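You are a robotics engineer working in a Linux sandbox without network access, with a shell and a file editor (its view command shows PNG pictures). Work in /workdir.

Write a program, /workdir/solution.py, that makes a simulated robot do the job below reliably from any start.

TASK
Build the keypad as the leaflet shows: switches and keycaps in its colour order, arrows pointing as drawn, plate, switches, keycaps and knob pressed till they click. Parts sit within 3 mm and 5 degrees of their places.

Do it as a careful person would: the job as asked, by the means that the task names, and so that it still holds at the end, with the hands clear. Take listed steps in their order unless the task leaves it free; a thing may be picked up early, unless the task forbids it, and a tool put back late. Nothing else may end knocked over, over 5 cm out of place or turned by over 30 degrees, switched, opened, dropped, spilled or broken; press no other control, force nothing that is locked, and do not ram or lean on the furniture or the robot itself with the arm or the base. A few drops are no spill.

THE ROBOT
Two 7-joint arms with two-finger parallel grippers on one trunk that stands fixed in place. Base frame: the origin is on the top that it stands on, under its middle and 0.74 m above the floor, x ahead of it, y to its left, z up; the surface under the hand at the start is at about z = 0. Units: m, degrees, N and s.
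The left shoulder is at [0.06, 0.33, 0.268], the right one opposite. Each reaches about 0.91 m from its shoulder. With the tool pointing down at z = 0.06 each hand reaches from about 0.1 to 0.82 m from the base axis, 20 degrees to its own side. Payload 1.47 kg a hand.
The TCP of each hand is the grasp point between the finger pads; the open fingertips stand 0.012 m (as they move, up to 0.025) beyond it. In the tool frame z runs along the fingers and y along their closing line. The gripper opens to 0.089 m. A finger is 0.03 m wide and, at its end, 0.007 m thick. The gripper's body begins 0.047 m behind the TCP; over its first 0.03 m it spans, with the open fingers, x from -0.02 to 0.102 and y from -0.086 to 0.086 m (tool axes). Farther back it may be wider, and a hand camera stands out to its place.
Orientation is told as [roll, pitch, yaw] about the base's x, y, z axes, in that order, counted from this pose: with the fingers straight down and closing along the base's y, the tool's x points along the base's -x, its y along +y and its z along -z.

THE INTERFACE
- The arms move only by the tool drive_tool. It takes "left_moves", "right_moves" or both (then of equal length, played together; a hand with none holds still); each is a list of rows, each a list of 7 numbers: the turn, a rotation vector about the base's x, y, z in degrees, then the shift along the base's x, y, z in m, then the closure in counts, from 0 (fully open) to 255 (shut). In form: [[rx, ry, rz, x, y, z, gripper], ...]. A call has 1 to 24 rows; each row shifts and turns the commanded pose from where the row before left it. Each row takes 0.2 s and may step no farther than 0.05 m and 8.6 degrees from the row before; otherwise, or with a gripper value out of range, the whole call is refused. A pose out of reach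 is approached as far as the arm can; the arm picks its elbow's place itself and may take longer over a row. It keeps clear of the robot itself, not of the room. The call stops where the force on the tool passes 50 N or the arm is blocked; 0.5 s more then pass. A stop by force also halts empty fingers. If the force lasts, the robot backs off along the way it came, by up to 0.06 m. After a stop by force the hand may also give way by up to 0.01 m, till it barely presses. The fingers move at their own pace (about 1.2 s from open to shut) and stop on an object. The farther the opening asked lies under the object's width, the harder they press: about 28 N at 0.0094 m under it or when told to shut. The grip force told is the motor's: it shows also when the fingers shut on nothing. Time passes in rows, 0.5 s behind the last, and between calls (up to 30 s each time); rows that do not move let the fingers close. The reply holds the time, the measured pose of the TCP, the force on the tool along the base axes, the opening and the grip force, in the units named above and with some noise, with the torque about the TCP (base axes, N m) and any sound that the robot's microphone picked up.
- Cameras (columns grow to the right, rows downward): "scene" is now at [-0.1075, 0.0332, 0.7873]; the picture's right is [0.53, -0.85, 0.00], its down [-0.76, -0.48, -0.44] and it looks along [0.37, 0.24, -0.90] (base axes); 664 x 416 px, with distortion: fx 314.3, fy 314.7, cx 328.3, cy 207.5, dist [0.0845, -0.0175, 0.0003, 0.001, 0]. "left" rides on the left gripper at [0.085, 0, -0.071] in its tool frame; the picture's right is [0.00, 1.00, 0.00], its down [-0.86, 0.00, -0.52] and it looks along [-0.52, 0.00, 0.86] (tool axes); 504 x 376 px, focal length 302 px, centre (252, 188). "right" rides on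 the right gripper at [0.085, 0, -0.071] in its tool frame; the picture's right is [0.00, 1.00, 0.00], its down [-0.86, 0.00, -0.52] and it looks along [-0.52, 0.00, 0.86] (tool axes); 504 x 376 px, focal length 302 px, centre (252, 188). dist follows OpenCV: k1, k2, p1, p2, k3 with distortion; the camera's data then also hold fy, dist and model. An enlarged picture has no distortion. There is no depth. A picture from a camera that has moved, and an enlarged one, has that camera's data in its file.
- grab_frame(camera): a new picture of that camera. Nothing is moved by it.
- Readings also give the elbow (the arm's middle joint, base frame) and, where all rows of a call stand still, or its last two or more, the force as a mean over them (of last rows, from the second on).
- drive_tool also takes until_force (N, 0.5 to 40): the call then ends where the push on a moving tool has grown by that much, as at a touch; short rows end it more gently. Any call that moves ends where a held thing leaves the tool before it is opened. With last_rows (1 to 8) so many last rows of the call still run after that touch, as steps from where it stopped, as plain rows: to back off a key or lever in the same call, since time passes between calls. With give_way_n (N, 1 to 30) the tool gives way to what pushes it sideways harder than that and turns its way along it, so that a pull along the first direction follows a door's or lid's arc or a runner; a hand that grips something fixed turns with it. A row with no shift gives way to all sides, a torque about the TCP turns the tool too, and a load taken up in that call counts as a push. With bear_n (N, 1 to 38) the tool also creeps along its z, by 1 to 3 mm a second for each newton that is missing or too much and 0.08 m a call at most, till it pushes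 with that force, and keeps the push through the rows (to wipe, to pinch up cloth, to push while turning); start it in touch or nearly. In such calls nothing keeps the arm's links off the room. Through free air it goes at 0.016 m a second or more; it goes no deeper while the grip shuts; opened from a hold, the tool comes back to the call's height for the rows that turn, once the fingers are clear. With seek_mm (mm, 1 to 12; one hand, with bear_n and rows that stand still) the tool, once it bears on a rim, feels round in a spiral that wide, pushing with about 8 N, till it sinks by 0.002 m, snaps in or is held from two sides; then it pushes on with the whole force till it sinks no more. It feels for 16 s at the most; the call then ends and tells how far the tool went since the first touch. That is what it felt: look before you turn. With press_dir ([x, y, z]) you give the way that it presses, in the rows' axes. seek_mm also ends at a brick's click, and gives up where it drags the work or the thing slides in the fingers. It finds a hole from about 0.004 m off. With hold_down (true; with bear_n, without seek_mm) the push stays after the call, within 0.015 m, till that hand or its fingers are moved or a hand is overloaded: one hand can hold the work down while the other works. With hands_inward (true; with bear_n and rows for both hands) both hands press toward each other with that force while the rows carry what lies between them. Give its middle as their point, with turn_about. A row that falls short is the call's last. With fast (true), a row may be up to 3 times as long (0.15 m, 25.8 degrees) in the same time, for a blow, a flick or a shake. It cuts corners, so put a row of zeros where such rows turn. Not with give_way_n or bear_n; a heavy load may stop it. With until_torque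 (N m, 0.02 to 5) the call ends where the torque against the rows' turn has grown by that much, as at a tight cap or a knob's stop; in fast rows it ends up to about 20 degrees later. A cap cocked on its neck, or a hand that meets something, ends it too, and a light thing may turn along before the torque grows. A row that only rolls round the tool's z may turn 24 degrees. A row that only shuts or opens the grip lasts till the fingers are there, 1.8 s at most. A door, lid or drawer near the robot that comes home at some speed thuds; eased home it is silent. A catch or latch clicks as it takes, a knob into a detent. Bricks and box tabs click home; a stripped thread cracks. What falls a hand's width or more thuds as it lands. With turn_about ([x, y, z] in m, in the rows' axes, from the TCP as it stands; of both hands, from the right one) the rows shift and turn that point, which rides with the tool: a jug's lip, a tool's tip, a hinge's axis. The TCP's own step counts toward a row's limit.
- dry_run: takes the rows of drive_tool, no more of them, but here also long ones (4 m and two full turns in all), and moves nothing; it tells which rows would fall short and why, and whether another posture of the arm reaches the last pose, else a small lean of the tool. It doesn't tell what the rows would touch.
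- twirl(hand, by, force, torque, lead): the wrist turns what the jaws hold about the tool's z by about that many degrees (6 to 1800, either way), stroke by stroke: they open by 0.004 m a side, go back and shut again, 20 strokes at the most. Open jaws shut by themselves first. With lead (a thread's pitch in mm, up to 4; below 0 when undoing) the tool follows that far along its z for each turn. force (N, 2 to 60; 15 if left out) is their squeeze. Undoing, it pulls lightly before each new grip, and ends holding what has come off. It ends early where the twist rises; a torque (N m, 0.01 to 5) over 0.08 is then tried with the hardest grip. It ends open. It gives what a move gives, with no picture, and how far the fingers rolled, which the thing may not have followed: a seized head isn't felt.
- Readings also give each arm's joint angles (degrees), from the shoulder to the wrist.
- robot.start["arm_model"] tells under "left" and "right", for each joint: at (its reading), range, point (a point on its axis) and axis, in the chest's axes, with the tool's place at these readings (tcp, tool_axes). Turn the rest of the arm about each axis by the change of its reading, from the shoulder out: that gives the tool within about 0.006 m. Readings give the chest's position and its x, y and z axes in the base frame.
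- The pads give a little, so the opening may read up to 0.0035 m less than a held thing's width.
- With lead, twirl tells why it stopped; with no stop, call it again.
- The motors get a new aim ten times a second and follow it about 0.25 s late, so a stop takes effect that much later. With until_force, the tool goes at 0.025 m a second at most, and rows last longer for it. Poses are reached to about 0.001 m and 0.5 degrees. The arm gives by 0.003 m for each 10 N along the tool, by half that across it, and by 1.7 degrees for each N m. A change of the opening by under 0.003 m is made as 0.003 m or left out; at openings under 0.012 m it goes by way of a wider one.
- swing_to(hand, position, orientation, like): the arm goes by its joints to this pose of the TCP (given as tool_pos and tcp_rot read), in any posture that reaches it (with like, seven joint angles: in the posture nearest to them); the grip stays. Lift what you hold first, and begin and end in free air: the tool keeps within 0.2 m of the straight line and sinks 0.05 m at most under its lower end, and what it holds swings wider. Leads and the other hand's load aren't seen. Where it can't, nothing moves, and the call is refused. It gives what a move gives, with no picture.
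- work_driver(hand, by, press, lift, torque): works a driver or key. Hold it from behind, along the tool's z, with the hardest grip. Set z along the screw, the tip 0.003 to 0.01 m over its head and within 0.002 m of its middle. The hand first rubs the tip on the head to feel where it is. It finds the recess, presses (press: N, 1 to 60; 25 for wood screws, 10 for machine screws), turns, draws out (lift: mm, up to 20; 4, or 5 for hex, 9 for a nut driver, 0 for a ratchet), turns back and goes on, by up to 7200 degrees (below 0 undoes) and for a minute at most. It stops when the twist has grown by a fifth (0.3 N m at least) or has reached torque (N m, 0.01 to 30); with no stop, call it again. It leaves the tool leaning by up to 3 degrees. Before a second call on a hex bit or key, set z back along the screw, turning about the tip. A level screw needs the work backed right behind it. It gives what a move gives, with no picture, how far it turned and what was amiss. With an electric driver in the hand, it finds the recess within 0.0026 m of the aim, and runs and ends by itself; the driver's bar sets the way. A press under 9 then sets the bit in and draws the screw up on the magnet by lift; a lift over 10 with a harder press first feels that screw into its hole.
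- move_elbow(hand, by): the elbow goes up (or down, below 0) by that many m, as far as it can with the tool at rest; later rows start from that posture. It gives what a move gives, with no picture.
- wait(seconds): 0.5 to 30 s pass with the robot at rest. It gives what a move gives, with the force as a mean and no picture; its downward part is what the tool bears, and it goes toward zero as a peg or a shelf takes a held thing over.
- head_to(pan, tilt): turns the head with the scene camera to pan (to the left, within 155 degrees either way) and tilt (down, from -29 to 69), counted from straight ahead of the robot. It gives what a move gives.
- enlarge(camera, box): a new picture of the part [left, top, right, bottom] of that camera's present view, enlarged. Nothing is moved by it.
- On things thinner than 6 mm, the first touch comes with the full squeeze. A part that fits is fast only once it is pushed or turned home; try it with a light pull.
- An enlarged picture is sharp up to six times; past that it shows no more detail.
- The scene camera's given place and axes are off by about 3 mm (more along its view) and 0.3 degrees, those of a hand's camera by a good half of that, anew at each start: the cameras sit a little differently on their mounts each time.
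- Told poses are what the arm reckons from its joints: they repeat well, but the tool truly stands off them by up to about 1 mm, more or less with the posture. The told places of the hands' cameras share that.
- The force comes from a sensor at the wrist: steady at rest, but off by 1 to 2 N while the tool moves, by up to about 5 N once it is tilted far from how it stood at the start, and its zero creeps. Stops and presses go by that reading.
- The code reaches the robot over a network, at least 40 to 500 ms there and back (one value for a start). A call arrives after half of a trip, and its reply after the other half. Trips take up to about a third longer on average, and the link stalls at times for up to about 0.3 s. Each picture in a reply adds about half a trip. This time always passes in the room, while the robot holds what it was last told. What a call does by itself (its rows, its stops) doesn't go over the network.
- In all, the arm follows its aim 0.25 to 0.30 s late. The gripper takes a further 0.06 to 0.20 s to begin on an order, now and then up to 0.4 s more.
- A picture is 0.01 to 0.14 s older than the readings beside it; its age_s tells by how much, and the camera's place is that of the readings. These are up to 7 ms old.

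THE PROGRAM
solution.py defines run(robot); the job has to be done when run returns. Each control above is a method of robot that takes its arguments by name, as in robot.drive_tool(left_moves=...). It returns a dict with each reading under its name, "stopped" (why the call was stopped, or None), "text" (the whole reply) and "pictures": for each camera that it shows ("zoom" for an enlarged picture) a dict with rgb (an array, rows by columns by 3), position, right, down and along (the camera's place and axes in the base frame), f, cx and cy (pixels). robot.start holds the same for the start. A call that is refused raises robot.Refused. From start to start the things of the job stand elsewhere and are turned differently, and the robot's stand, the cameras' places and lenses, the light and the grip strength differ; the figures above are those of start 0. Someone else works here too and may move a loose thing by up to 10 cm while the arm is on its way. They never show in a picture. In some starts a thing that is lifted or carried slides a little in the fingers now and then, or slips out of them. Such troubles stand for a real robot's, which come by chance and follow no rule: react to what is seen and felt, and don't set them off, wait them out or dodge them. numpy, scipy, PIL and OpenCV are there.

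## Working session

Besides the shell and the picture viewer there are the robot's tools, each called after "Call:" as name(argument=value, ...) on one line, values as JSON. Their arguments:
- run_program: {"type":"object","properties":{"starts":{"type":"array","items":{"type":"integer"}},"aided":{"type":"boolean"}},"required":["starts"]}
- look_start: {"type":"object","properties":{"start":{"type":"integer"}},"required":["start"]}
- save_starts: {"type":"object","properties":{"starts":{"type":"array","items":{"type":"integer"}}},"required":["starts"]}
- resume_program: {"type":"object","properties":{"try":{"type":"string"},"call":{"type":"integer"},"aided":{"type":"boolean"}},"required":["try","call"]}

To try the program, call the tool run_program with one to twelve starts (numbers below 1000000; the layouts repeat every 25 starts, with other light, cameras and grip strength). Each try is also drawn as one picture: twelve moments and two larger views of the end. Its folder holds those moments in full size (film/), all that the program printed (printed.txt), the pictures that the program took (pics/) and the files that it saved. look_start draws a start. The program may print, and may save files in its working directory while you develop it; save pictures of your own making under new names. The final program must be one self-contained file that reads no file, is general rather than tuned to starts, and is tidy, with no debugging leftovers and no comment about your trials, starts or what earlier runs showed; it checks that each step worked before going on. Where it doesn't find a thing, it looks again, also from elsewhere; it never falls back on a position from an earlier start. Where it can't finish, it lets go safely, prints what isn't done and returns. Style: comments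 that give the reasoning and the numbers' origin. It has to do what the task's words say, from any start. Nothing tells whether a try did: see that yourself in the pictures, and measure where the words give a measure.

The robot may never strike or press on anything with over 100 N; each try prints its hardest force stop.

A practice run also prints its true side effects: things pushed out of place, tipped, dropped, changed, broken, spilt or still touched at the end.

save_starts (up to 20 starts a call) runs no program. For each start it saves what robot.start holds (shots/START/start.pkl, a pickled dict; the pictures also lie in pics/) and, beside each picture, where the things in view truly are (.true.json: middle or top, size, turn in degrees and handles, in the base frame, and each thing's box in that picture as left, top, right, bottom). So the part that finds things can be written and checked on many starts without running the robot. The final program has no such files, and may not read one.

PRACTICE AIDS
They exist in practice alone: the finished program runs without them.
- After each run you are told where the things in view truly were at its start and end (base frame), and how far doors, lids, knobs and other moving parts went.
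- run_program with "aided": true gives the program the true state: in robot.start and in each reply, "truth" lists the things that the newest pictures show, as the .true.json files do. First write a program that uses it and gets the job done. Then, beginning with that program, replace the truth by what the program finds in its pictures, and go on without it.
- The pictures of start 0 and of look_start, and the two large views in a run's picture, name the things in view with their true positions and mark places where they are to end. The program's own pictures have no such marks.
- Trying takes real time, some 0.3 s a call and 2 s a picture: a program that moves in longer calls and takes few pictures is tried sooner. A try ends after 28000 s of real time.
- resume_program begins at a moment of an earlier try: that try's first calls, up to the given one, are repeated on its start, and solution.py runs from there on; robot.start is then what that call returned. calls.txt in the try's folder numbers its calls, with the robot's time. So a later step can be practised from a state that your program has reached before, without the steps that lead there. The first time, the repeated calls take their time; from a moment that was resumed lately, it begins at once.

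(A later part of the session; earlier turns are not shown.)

View /workdir/v.png

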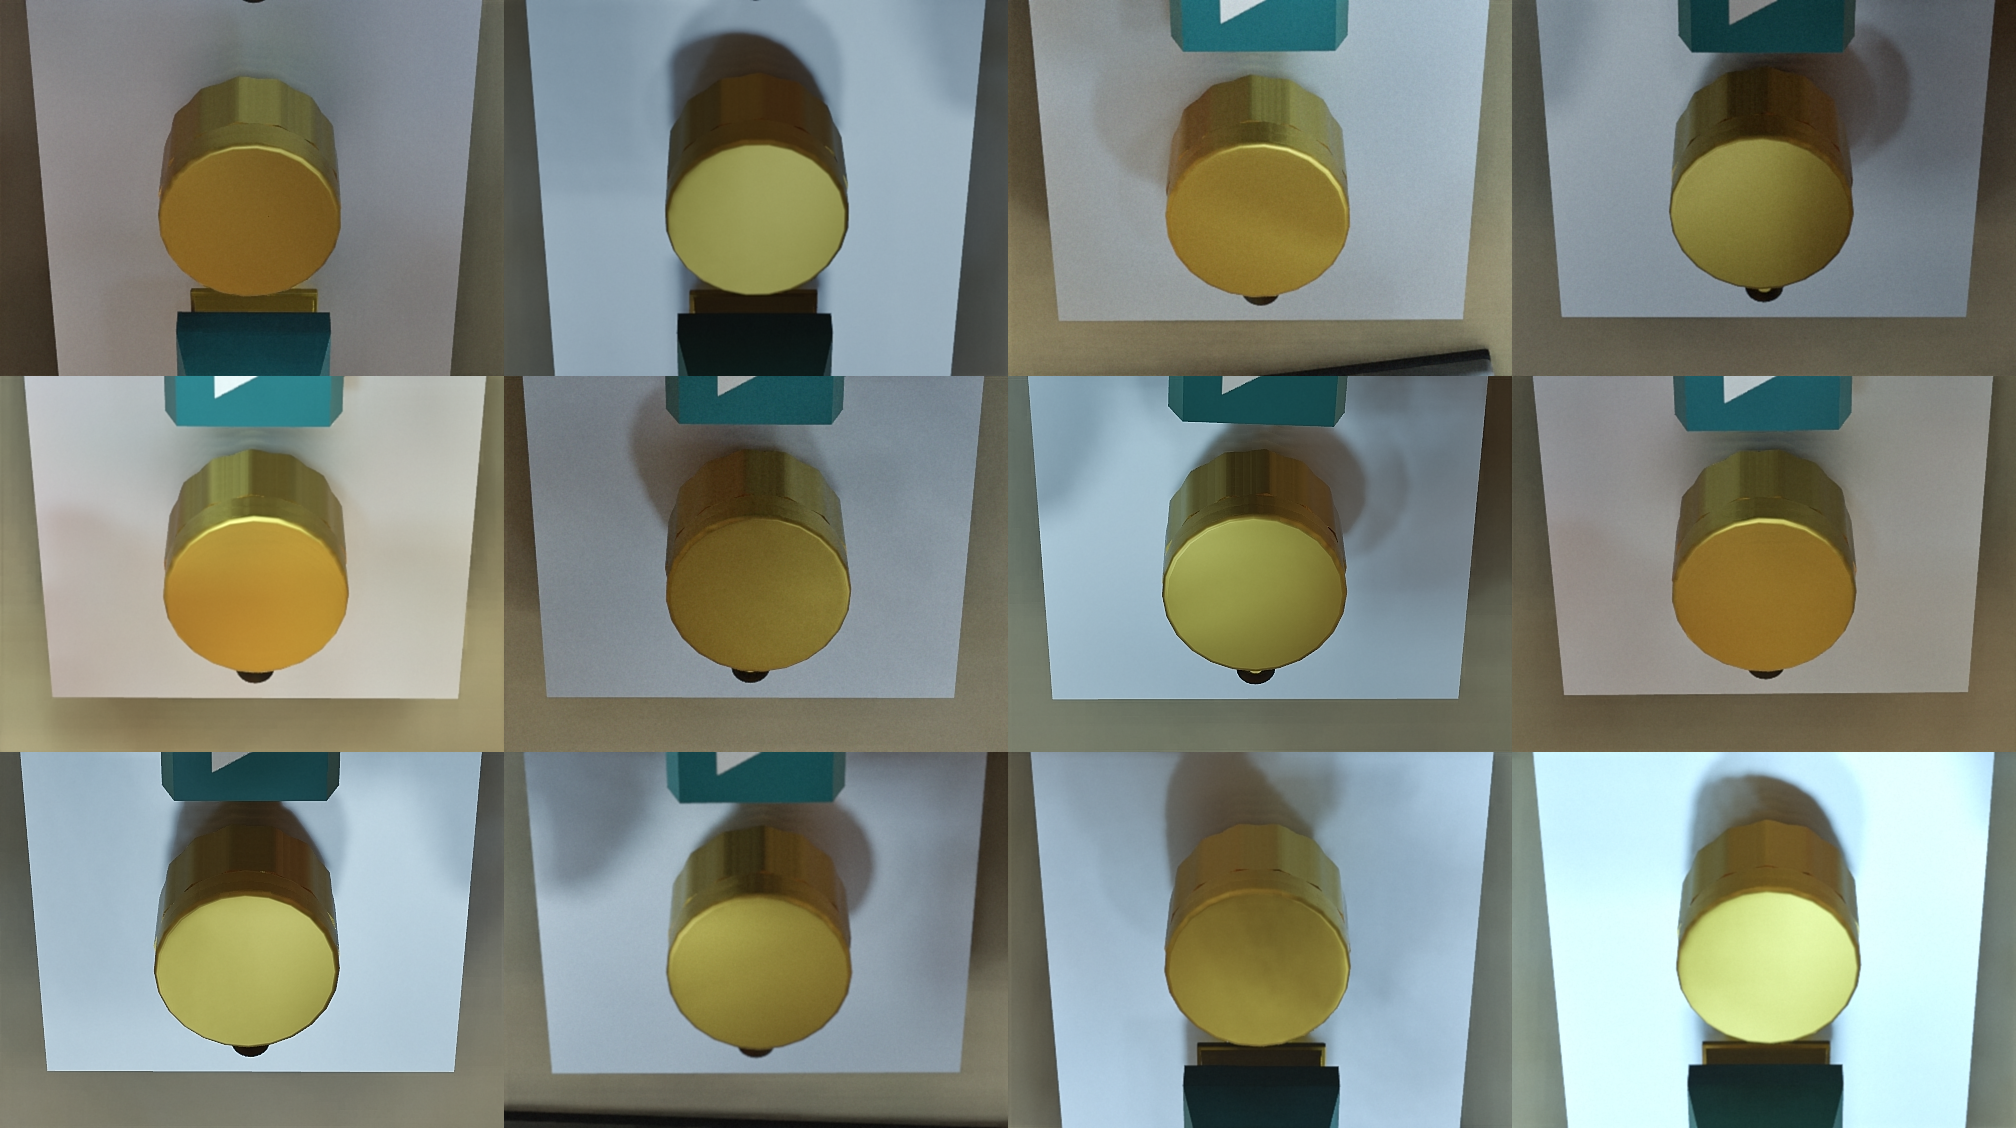

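```bash
cd /workdir && sed -n 1010,1500p solution.py
```

```text
        self.limits = dict(wide=cv2.dilate(self.heights, disc(4.5 * MM)) + MM,
                           narrow=cv2.dilate(self.heights, disc(1.5 * MM)) + MM, grazing=self.heights - MM)

    def clear(self, poses, points, margin="wide"):
        """For each pose: whether all points stay above everything."""
        placed = points @ np.swapaxes(poses[..., :3, :3], -1, -2) + poses[..., None, :3, 3]
        return np.all(placed[..., 2] > self.limits[margin][cell_of(placed)], -1)


# width: between the gripped faces. seat: height of its underside in the built keypad. entry: the height at which it
# first meets the keypad on its way down. fine: (x, height) of the fingertips with which it can be built in; the
# fingers are 30 wide and the keys 19 apart, so they stand off toward the end of the row that is still empty.
# faces: (x, width, length, lower and upper end) of where it can be held for merely moving it. All in mm.
Kind = namedtuple("Kind", "width seat entry fine faces")
KINDS = {
    "case": Kind(50, 0, 0, (), [(x, 50, 28, 1.2, 15) for x in (0, -25, 25, -48, 48)]),
    "board": Kind(9, 11.7, 15, ((32, 5),), ((40, 9, 0, 3.5, 10), (40, 6, 0, 10, 19))),
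    "plate": Kind(50, 16, 32, [(x, z) for z in (-1.5, 1.3) for x in (0, -20, 20)],
                  [(x, 50, 28, 0, 5) for x in (0, -25, 25)]),
    "switch": Kind(14.5, 16, 21, ((5, 6.3), (5, 7.3)), ((0, 14.5, 13, 1.2, 11.6),)),
    "cap": Kind(18.2, 27.6, 31.2, ((6.5, 1.3), (6.5, 4)), ((0, 18.2, 15, 0, 11.2),)),
    "knob": Kind(20, 23, 32, ((0, 3), (0, 7.3), (7, 3), (7, 7.3)), ((0, 20, 0, 0, 15),)),
}
LEANS = (-29, 45)  # with the fingertips on the table: beyond these the camera or the wrist comes down on things

# tool: its pose in the part's frame. askew: how far the closing fingers will turn the part. width and opening in m.
# tow: if not 0, the part can't be lifted in this grasp, and is only drawn so far along its x over the table.
Grasp = namedtuple("Grasp", "tool askew width opening fine cost tow", defaults=[0])


def seat_of(part):
    return pose((part.x * MM, 0, KINDS[part.kind].seat * MM))


def assembly(parts):
    """The shape of the case with these parts in it. The plate covers the board and most of the case."""
    covered = any(part.kind == "plate" for part in parts)
    shape = Shape().add(case_shape(), np.eye(4), 0.2 if covered else 1)
    for part in parts:
        shape.add(part.shape, seat_of(part), {"board": 0 if covered else 0.5, "plate": 1}.get(part.kind, 0.5))
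    return shape


def gripping(x, height, yaw, width):
    """The pose in a part's frame of the upright tool with its fingertips at that x and height (mm)."""
    return tool_pose(x * MM, 0, height * MM + tip_reach(width * MM), yaw)


def opening_for(part, width, askew=0):
    """Leaves 4 mm on each side of a small part and 5.5 mm on a long one, whose ends are known less well."""
    across = width * (math.cos(math.radians(askew)) + abs(math.sin(math.radians(askew))))
    return round(across + (8 if part.small else 11)) * MM


def fine_grasps(part):
    """Upright grasps that close across the row, with the camera at either end."""
    kind = KINDS[part.kind]
    opening = opening_for(part, kind.width)
    return [Grasp(gripping(x, height, yaw, kind.width), 0, kind.width * MM, opening, True, 0.7 * rank)
            for rank, (x, height) in enumerate(kind.fine) for yaw in (0, 180)]


def rough_grasps(part, T):
    """All grasps that hold the part at T well enough to carry it and to set it down more upright."""
    grasps = []
    for x, width, length, low, high in KINDS[part.kind].faces:
        middle = np.array([x, 0, (low + high) / 2])
        along, upward = np.linspace(-0.5, 0.5, 5) * length, np.linspace(-0.45, 0.45, 10) * (high - low)
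        face = np.stack(np.meshgrid(along, [0], upward), -1).reshape(-1, 3)
        askews = (0, -15, 15, -28, 28, -41, 41) if part.small and length else (0,)
        for yaw in range(0, 360, 15 if not length else 90 if part.small else 180):
            up = T[2, :3] @ turn((0, 0, yaw))
            if abs(up[1]) > 0.55:
                continue
            for slant in (0, -10, 10, -19, 19, -23, -27, 27, 36, 45):
                lean = wrap(math.degrees(math.atan2(up[0], up[2])) + slant)
                if abs(lean) > 33 and not part.small:
                    continue
                axes = tool_pose(0, 0, 0, 0, lean)[:3, :3]
                # Set down, the part is still tilted by what the hand can't make up.
                rest = np.clip(lean, *LEANS)
                resting = tool_pose(0, 0, 0, 0, rest)[:3, :3] @ axes.T
                foot = (face @ resting.T)[:, 2].min() - 1.2
                for offset, depth in product((0, -3, 3, -6, 6, -10, 10, -14, 14), np.arange(-6, 9, 1.2)):
                    tips = axes @ (offset, 0, depth)
                    edge = tips + np.outer(np.linspace(-15, 15, 11), axes[:, 0])
                    # The pads are 28 wide and end 1.5 mm before the tips.
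                    local = (face - tips) @ axes
                    share = np.mean((np.abs(local[:, 0]) < 14) & (local[:, 2] < -1.5))
                    # The board widens right below each of its faces, and has sockets 3.5 mm high farther out.
                    floor = np.where(np.abs(edge[:, 0]) < 5.5, low, 3.5) - middle[2] + 0.6
                    if share < 0.22 or (part.kind == "board" and (edge[:, 2] < floor).any()):
                        continue
                    fall = max(0, foot - (edge @ resting.T)[:, 2].min())
                    # Best are much pad on the face, a square and central hold, and a part that ends level on the table.
                    cost = 6 + 1 / share + abs(slant) / 15 + abs(offset) / 15 + abs(x) / 30 * bool(length)
                    cost += abs(lean - rest) / 4 + fall / 2
                    tool = pose(middle * MM, turn((0, 0, yaw))) @ pose(tips * MM, axes)
                    tool = tool @ pose((0, 0, -tip_reach(width * MM)))
                    # The case weighs 6 N and slanting pads hold 0.2 N m: gripped near one end, it would swing down.
                    lever = x + tips[0] * math.cos(math.radians(yaw))
                    tow = math.copysign(0.04, lever) if part.kind == "case" and abs(lever) > 30 - abs(slant) / 2 else 0
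                    grasps += [Grasp(tool, askew, width * MM, opening_for(part, width, askew), False,
                                     cost + abs(askew) / 9 + 8 * bool(tow), tow) for askew in askews]
    if part.kind == "board":
        # Where the encoder is out of reach, the lower corners of leaning fingers hold the board by its thin edges.
        for x, yaw, lean, depth, tow in product((-45, -25, 0), (0, 180), (-15, -23, 15, 23), (0.9, 2, 3), (-0.04, 0)):
            corner = tool_pose(x * MM, 0, -depth * MM, yaw, lean)
            tool = corner @ pose((math.copysign(0.015, lean), 0, -tip_reach(0.03)))
            grasps.append(Grasp(tool, 0, 0.03, opening_for(part, 30), False, (25 if tow else 40) - depth, tow))
    if part.small:
        # However it lies, an upright pinch across its middle at least gets it to a free place.
        width, middle = 1.2 * part.size[0], apply(T, part.middle)
        for yaw, x, depth in product(range(0, 360, 30), (0, -9, 9), (4, 1.5, -1)):
            tool = inverse(T) @ tool_pose(*middle, yaw) @ pose((x * MM, 0, depth * MM - tip_reach(width)))
            grasps.append(Grasp(tool, 0, width, width + 0.012, False, 50 + abs(x) / 9 - depth / 2))
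    return grasps


def stances(part, T, grasp):
    """The poses that the part at T may be said to have in the grasp: turned by its symmetry or by the fingers."""
    if grasp.fine:
        return [T @ flat(0, 0, 0, yaw) for yaw in range(0, 360, part.symmetry)]
    middle = apply(T, part.middle)
    return [flat(*middle, grasp.askew) @ pose(-middle) @ T]


# ---------------------------------------------------------------------------
# The job
# ---------------------------------------------------------------------------

# Where the camera looks straight down from 0.4 m (x, y, yaw of the tool). The first three cover the work place.
LOOKOUTS = ((0.31, 0.37, -90), (0.31, 0.28, 90), (0.30, 0.03, 90))
MORE_LOOKOUTS = ((0.18, 0.10, 120), (0.25, -0.10, 0), (0.24, 0.50, -110), (0.40, 0.45, 180))
HOVER = 0.045  # clears every loose part, and what slips out of the fingers doesn't fall far
BACK = pose((0, 0, -HOVER))
TOUCH = 4  # N, twice the error of the force sensor while the tool moves
ATTEMPTS = 24  # for each part; a part that fell needs up to five to be upright in the hand again


class Setback(Exception):
    """A step didn't work out; the job goes on from what is then seen."""


class Builder:
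    """Builds the keypad with the left hand. The case stands for the keypad, and its shape grows with each step."""

    def __init__(self, robot):
        self.hand = Hand(robot, "left")
        self.parts = kit()
        self.keypad = self.parts[0]
        self.built = []
        self.oriented = False
        self.shaken = False  # something went wrong with the plate since the board was last seen in its place
        self.waywardness = 0  # after many attempts at one part, grasps from changing sides are favoured
        self.vain_searches = 0  # in a row
        self.doubts = []  # a part for each check that only half succeeded
        self.unreached = []  # tool poses that the arm failed to get to
        self.held = None  # (part, grasp, the part's pose in the tool frame)
        self.hold = 0.0  # the opening at which it is held
        self.holders = np.zeros(GRID.shape[:2], np.float32)
        self.fixed = self.holders + 0.03
        self.gains = None

    # -- moving ---------------------------------------------------------------

    def lying(self):
        """The things that lie on the table, as far as they have been found."""
        held = self.held and self.held[0]
        return [part for part in self.parts if part.T is not None and part is not held and part not in self.built]

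    def obstacles(self, *ignored):
        return Obstacles(self.fixed, [part for part in self.lying() if part not in ignored])

    def route(self, goal, then=(), lifts=(0, 0.05, 0.14)):
        """Poses that lead clear of everything to goal, from where the arm can go on to the poses in then."""
        hand, start, obstacles = self.hand, self.hand.aim, self.obstacles()
        points = hand_points(hand.opening, max(hand.opening, 0.03))
        if self.held:
            points = np.vstack([points, apply(self.held[2], part_points(self.held[0]))])
        asked = 0
        for lift, radius in product(lifts, (None, 0.3, 0.23)):
            level = max(start[2, 3], goal[2, 3]) + lift
            ends = [raised(T, level - T[2, 3]) for T in (start, goal)] if lift else [start, goal]
            # At a middling radius the upright hand turns freely, clear of both its own base and the leaflet.
            vias = [flat(*hand.base, z, bearing) @ tool_pose(radius, 0, 0, twist)
                    for _, bearing, z, twist in hand.polar(np.array(ends))] if radius else []
            stops = [start, ends[0], *vias, ends[1], goal]
            poses = [T for A, B in zip(stops, stops[1:]) if A is not B for T in hand.arc(A, B)]
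            between = np.array(poses[1:-1]).reshape(-1, 4, 4)
            if obstacles.clear(between, points).all() and hand.reaches(between[1:]).all():
                if hand.can_follow(poses + list(then)):
                    return poses
                asked += 1
                if asked == 3:
                    break
        return None

    def follow(self, poses, **options):
        if not self.hand.move(*poses, **options):
            self.unreached.append(poses[-1])
            raise Setback("the arm was stopped on its way")

    def go(self, goals, then=lambda goal: ()):
        """Go to the first of the goals that can be reached, on a low way if there is one."""
        *choices, tried = tee(goals, 3)
        for lifts, choice in zip(((0, 0.05), (0.14,)), choices):
            for goal in choice:
                poses = self.route(goal, then(goal), lifts)
                if poses:
                    self.follow(poses, step=0.04)
                    return goal
        self.unreached += tried
        raise Setback("the arm finds no way")

    def barred(self, goal):
        """Whether the arm has failed twice to get to that tool pose, or to one right above it."""
        return sum(is_near(raised(T, goal[2, 3] - T[2, 3]), goal, 10, 10) for T in self.unreached) > 1

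    def straighten_arm(self):
        """Reset the arm's posture in free air if it has drifted far."""
        hand = self.hand
        if abs(hand.joints[2]) > 45 and not self.held:
            _, bearing, _, twist = hand.polar(hand.aim)
            # Farther to the right than 55 degrees the mast is in the way.
            self.go([flat(*hand.base, 0.17, max(bearing, -55)) @ tool_pose(0.25, 0, 0, np.clip(twist, 60, 300))])
            hand.upright_elbow()

    def sidestep(self):
        """Get out of a tight corner by the free step of 7 cm that leads nearest to the air over the work place."""
        steps = [0.07 * np.array(step) / np.linalg.norm(step) for step in product((1, 0, -1), repeat=3) if any(step)]
        goals = [pose(step) @ self.hand.aim for step in steps if step[2] >= 0]
        goals.sort(key=lambda T: np.linalg.norm(T[:3, 3] - (*WORK_PLACE, 0.2)))
        poses = next(filter(None, (self.route(goal, lifts=(0,)) for goal in goals)), None)
        if poses:
            self.hand.move(*poses)

    def viewpoints(self, point, distance, yaws, leans=(0,)):
        """Free tool poses from which the camera looks at the point."""
        poses = np.array([tool_pose(0, 0, 0, yaw, lean) for lean in leans for yaw in yaws])
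        cameras = poses @ self.hand.mount
        poses[:, :3, 3] = point - distance * cameras[:, :3, 2] - cameras[:, :3, 3]
        return poses[self.hand.reaches(poses) & self.obstacles().clear(poses, hand_points(0, FULL_OPENING))]

    # -- looking --------------------------------------------------------------

    def past_load(self, view, margin=1.5 * MM):
        """Note in a view what the held part hides."""
        if self.held:
            view.blockers += [(solid.moved(self.hand.T @ self.held[2]), margin) for solid in self.held[0].shape.solids]
        return view

    def survey(self, wanted):
        """Look over the table from above; while a wanted part is still missing, look closer and from more places."""
        hand, before = self.hand, self.keypad.T
        sought = [part for part in self.parts if part not in self.built]
        stands, views = [], []
        # A search that has failed is repeated from slightly different places.
        aside = 0.025 * turn((0, 0, 130 * self.vain_searches))[0] * bool(self.vain_searches)
        for lookouts in (LOOKOUTS, MORE_LOOKOUTS):
            for x, y, yaw in lookouts:
                poses = self.viewpoints(aside + (x, y, 0), 0.4, (yaw,), (31,))
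                if not any(map(self.route, poses)):
                    continue
                stands.append(self.go(poses))
                if self.gains is None and hand.opening > 0.088:
                    hand.calibrate()
                views.append(hand.picture())
            if not views:
                raise Setback("the hand gets to no place to look from")
            overview = Overview(views)
            if self.gains is None:
                self.gains = overview.gains
            self.holders, self.fixed = fixed_heights(overview, self.lying(), hand.base)
            leads = self.identify(sought, overview, stands)
            self.holders, self.fixed = fixed_heights(overview, self.lying(), hand.base)
            for part in wanted:
                self.follow_up(part, leads.get(part, []))
            if all(part.T is not None for part in wanted):
                break
        self.vain_searches = self.vain_searches + 1 if any(part.T is None for part in wanted) else 0
        # Only the plate's holes tell the keypad's ends apart from above.
        stayed = before is not None and self.keypad.T is not None and is_near(before, self.keypad.T, 8, 8)
        if len(self.built) < 2 and not stayed:
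            self.oriented = False

    def likely_places(self, part, overview):
        """Level poses of the part's middle where the overview shows something like it; none if it is where it was."""
        ground = self.holders.copy()
        if part is not self.keypad and self.keypad.T is not None:
            # A part that fell may lie on the keypad, and then shows at another place in each view.
            stamp(ground, case_shape(), self.keypad.T)
            ground[ground > 0.01] = PLATE_TOP if len(self.built) > 1 else CASE_TOP * MM
        scores = overview.patches_like(part, ground + 7 * MM) if part.small else overview.edges_like(part)
        places = [raised(T, ground[cell_of(T[:3, 3])] + part.middle[2]) for T in overview.candidates(part, scores, 5)]
        if part.T is None:
            return places
        still_there = any(part.lies_at(T, 0.008) and (part.small or abs(wrap(yaw_of(T) - yaw_of(part.T), 180)) < 8)
                          for T in places)
        return [] if still_there else [part.place()] + places

    def identify(self, parts, overview, stands):
        """Enlarge each part's likely places from where they are seen best. Returns all fits with their qualities."""
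        pending, fits = {part: self.likely_places(part, overview) for part in parts}, {}
        while pending := {part: places for part, places in pending.items() if places}:
            jobs = []
            for part, places in pending.items():
                outline = apply(places[0], rect(*(part.size[:2] / MM + 12), 0))
                sight = [view.colours(outline[None])[1].sum() - np.linalg.norm((view.eye - places[0][:3, 3])[:2])
                         for view in overview.views]
                jobs.append((np.argmax(sight), part, places.pop(0), outline))
            for index, part, place, outline in sorted(jobs, key=lambda job: -job[0]):
                settled = [other for other in self.lying() if other is not part and not pending.get(other)]
                if part.small and any(other.small and other.lies_at(place, 0.007) for other in settled):
                    continue
                if not is_near(self.hand.aim, stands[index], 20, 5):
                    self.go([stands[index]])
                view = self.hand.look(outline, 1.1)
                last = part.T if part.T is not None and part.lies_at(place, MM) else None
                T, quality = self.examine(part, view, place, last)
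                best = all(quality > other for other, _ in fits.setdefault(part, []))
                fits[part].append((quality, T))
                # A middling fit may be a stripe or a shadow of that colour, so the other places get their turn.
                if best and self.accept(part, view, T, quality, 3 * MM) and quality > 0.76:
                    pending[part] = []
        return fits

    def follow_up(self, part, fits):
        """While a part is missing, look closely and from several sides at the poor fits that came nearest to it."""
        for quality, T in sorted(fits, key=lambda entry: -entry[0])[:2]:
            for side in (0, 120, 240):
                poses = self.viewpoints(apply(T, part.middle), 0.2, np.add(side, (0, 30, -30)), (15, -10, 35))
                if part.T is not None or quality < 0.35 or not any(map(self.route, poses)):
                    continue
                self.go(poses)
                view = self.hand.look(apply(T, part.shape.corners()), 2.2 if part.small else 1.3)
                self.accept(part, view, *self.examine(part, view, part.place(T), T), 1.7 * MM)

    def examine(self, part, view, place, last):
        """The pose and the quality of the part's best fit with its middle near place; last is a hint."""
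        if not part.small:
            return recognise_long(view, part, place, last)
        screens = [] if self.keypad.T is None else [solid.moved(self.keypad.T) for solid in self.keypad.shape.solids]
        silhouette = Silhouette(view, part, self.gains, place[:3, 3], screens)
        view.blockers += [(solid, -0.2 * MM) for solid in screens]
        return recognise_small(view, silhouette, last)

    def accept(self, part, view, T, quality, doubt):
        """Check a fit, and rest it on what it lies on if its height is off by no more than doubt."""
        # A part in plain sight shows 0.8 or more of its edges in their places, a chance fit up to about 0.6. It takes
        # less to believe that a thing is still where it was.
        if quality < (0.52 if part.T is not None and is_near(T, part.T, 3, 3) else 0.62 if part.small else 0.68):
            return False
        level = tilt_of(T) < (4 if part.small else 2) and T[2, 2] > 0
        if level:
            T = part.place(T) @ pose(-part.middle)
        lowest = min(T[2, 3], apply(T, part.shape.corners())[:, 2].min())
        # The picture tells the distance of a small part poorly, above all of a tumbled one; but it can't float.
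        grounds, support = (0, HOLDER_TOP, PLATE_TOP), self.support(part, T) if part.small else np.inf
        if not level and support < MM:
            grounds, doubt = (0,), 8 * MM
        elif lowest > HOLDER_TOP > support - MM:
            grounds, doubt = (HOLDER_TOP,), 10 * MM
        if lowest < -max(doubt, 6 * MM):
            return False
        error = min((ground - lowest for ground in grounds), key=abs)
        part.T = slid(view, part, T, (0, 0, 1), error) if abs(error) < doubt else T
        return True

    def support(self, part, T):
        """The height of the highest thing that a small part at T may rest on."""
        heights = Obstacles(self.fixed, [other for other in self.lying() if not other.small]).limits["wide"]
        return heights[cell_of(apply(T, part.shape.corners()))].max() - MM

    def refine(self, part):
        """Look closely at a part from where the hand is; False if it isn't about where it was."""
        view = self.past_load(self.hand.look(apply(part.T, part.shape.corners()), 2 if part.small else 1.15))
        if part is not self.keypad or tilt_of(part.T) > 0.1:
            return self.accept(part, view, *self.examine(part, view, part.place(), part.T), 1.7 * MM)
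        # The keypad stands level. Its row fits nearly as well one key further on, so that is tried as well.
        guesses = shifted(part.T, 2.5 * MM) + [part.T @ pose((x * MM, 0, 0)) for x in (-19, -6, 6, 19)]
        # Past the plate in the hand too little of it is seen to tell its yaw anew.
        yaw = 0.1 if self.held and self.held[0].kind == "plate" else 8
        return self.accept(part, view, *search(view, part.shape, guesses, (8, 8, 0.3, 0.1, 0.1, yaw), part.T), 1.7 * MM)

    def relocate(self, part):
        if not self.refine(part):
            part.lose()
            raise Setback(f"the {part.name} has moved")

    def look_in_hand(self):
        """Measure how the held part sits between the fingers; False if it can't be made out."""
        part, grasp, inside = self.held
        view = self.hand.look(apply(self.hand.T @ inside, part.shape.corners()), 1.5 if part.small else 1.1)
        tool, nominal = self.hand.T, inverse(grasp.tool)
        slips = ((0, 0), (-2, 0), (2, 0), (0, 2), (0, -2), (0, 4), (0, 6))
        guesses = [tool @ pose((x * MM, 0, z * MM)) @ inside for x, z in slips]
        # The pads set the yaw of a small square part more exactly than the picture does.
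        yaw = 0.05 if part.kind in ("switch", "cap") and abs(self.hand.opening - grasp.width) < 1.5 * MM else 4
        expected = tool @ inside @ flat(0, 0, 0, -yaw_of(grasp.tool @ inside) if yaw < 1 and grasp.fine else 0)
        T, quality = search(view, part.shape, guesses, (3, 3, 2, 3, 3, yaw), expected)
        if quality < 0.55:
            return False
        # The picture tells the direction to the part well, but its distance only to 0.7 mm. That is weighed against
        # where it was gripped: to 0.45 mm across the pads and, since parts slide downward, to 1.2 mm along them.
        sight = apply(T, part.middle) - view.eye
        sight /= np.linalg.norm(sight)
        spread = np.array([0.45, 1, 1.2])
        offset = (apply(inverse(tool) @ T, part.middle) - apply(nominal, part.middle)) / spread
        along = sight @ tool[:3, :3] / spread
        T = pose(-sight * np.clip(offset @ along / (along @ along + 0.7 ** -2), -2.5 * MM, 2.5 * MM)) @ T
        self.held = part, grasp, inverse(tool) @ T
        return True

    # -- taking and putting down ----------------------------------------------

    def seat(self, part, keypad=None):
        return (self.keypad.T if keypad is None else keypad) @ seat_of(part)

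    def remaining(self):
        return [part for part in self.parts[1:] if part not in self.built]

    def usable(self, part, keypad, obstacles=None):
        """The fine grasps with which the hand can put the part into a keypad at that pose."""
        obstacles = obstacles or self.obstacles(part, self.keypad)
        goals = [(grasp, self.seat(part, keypad) @ grasp.tool) for grasp in fine_grasps(part)]
        # The upright tool stays 12 mm farther from the arm's axis than it has to, for seeking and for corrections.
        return [grasp for grasp, goal in goals if self.hand.reaches(goal) and self.hand.polar(goal)[0] > 0.195
                and obstacles.clear(goal, hand_points(grasp.width, grasp.opening)) and not self.barred(goal)]

    def grasps(self, part, T, grasps, obstacles):
        """Of the grasps, those that have room with the part at T, best first, each with the part's pose in it."""
        hand, groups, found = self.hand, {}, []
        for grasp in grasps:
            groups.setdefault((grasp.width, grasp.opening, grasp.askew, grasp.fine), []).append(grasp)
        for key, group in groups.items():
            pairs = list(product(group, stances(part, T, group[0])))
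            goals, points = np.array([U @ grasp.tool for grasp, U in pairs]), hand_points(*key[:2])
            free = np.flatnonzero(hand.reaches(goals) & (goals[:, 2, 2] < -0.69))
            for some in (points[:TIP_POINTS], points):
                free = free[obstacles.clear(goals[free], some, "narrow" if group[0].fine else "grazing")]
            goals = goals[free]
            radius, _, _, twist = hand.polar(goals @ WRIST).T
            # Tight places cost more, and so do poses near the ends of the arm's range.
            costs = 2.5 * ~obstacles.clear(goals, points) + 12 * ~obstacles.clear(goals, points, "narrow")
            costs += np.clip(0.21 - radius, 0, 1) * 150 + np.clip(np.abs(twist - 180) - 130, 0, 90) / 15
            # The robot seldom lets the fingertips come nearer than 9 cm to the arm's own axis.
            costs += 40 * (hand.polar(goals @ pose((0, 0, tip_reach(key[0]))))[:, 0] < 0.09)
            # Of grasps that are equally good, the one that the hand is nearest to.
            costs += np.abs(twist - hand.polar(hand.aim @ WRIST)[3]) / 200
            costs += np.linalg.norm(goals[:, :2, 3] - hand.aim[:2, 3], axis=1) * 20
            costs += self.waywardness * np.cos(np.radians(twist) + self.waywardness)
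            found += [(cost + pairs[i][0].cost, *pairs[i]) for cost, i in zip(costs, free)]
        # One grasp for each attitude of the hand is enough: if the arm can't do it, it can't do the others.
        best = {}
        for _, grasp, U in sorted(found, key=lambda entry: entry[0]):
            best.setdefault((grasp.tow, *np.rint(1000 * (U @ grasp.tool)[:3, :2].ravel())), (grasp, U))
        return [(grasp, U) for grasp, U in best.values() if not grasp.tow or self.can_tow(part, U, grasp, obstacles)]

    def can_tow(self, part, T, grasp, obstacles):
        """Whether there is room to draw the part from T, for the hand and for the end that goes ahead."""
        stroke, points = np.array([T @ pose((share * grasp.tow, 0, 0)) for share in (0.5, 1)]), part_points(part)
        ahead = points[np.sign(grasp.tow) * points[:, 0] > part.size[0] / 2 - abs(grasp.tow) / 2]
        return (obstacles.clear(stroke, ahead, "grazing") & self.hand.reaches(stroke @ grasp.tool)
                & obstacles.clear(stroke @ grasp.tool, hand_points(grasp.width, grasp.opening), "grazing")).all()

    def choose(self, part, fine, *ignored):
        """The best grasp that the arm can get to, with the part's pose in it and the way there; or None."""
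        obstacles = self.obstacles(part, *ignored)
        for grasps in (lambda: fine, lambda: rough_grasps(part, part.T)):
            for grasp, T in self.grasps(part, part.T, grasps(), obstacles)[:10]:
                poses = self.route(T @ grasp.tool @ BACK, [T @ pose((x, 0, 0)) @ grasp.tool for x in (0, grasp.tow)])
                if poses:
                    return grasp, T, poses
        return None

    def reach_for(self, part, fine):
        """Hover over the part with open fingers, after a close look; returns the grasp and the part's pose in it."""
        hand = self.hand
        for looks in range(3):
            choice = self.choose(part, fine)
            if choice:
                grasp, T, poses = choice
                arrived = looks > 1 or (looks and is_near(hand.aim, poses[-1], 12, 10))
                hand.set_opening(grasp.opening)
                self.follow(poses, step=0.04)
                if arrived:
                    return grasp, T
                hand.grip(grasp.opening)
            elif looks:
                return None, None
```

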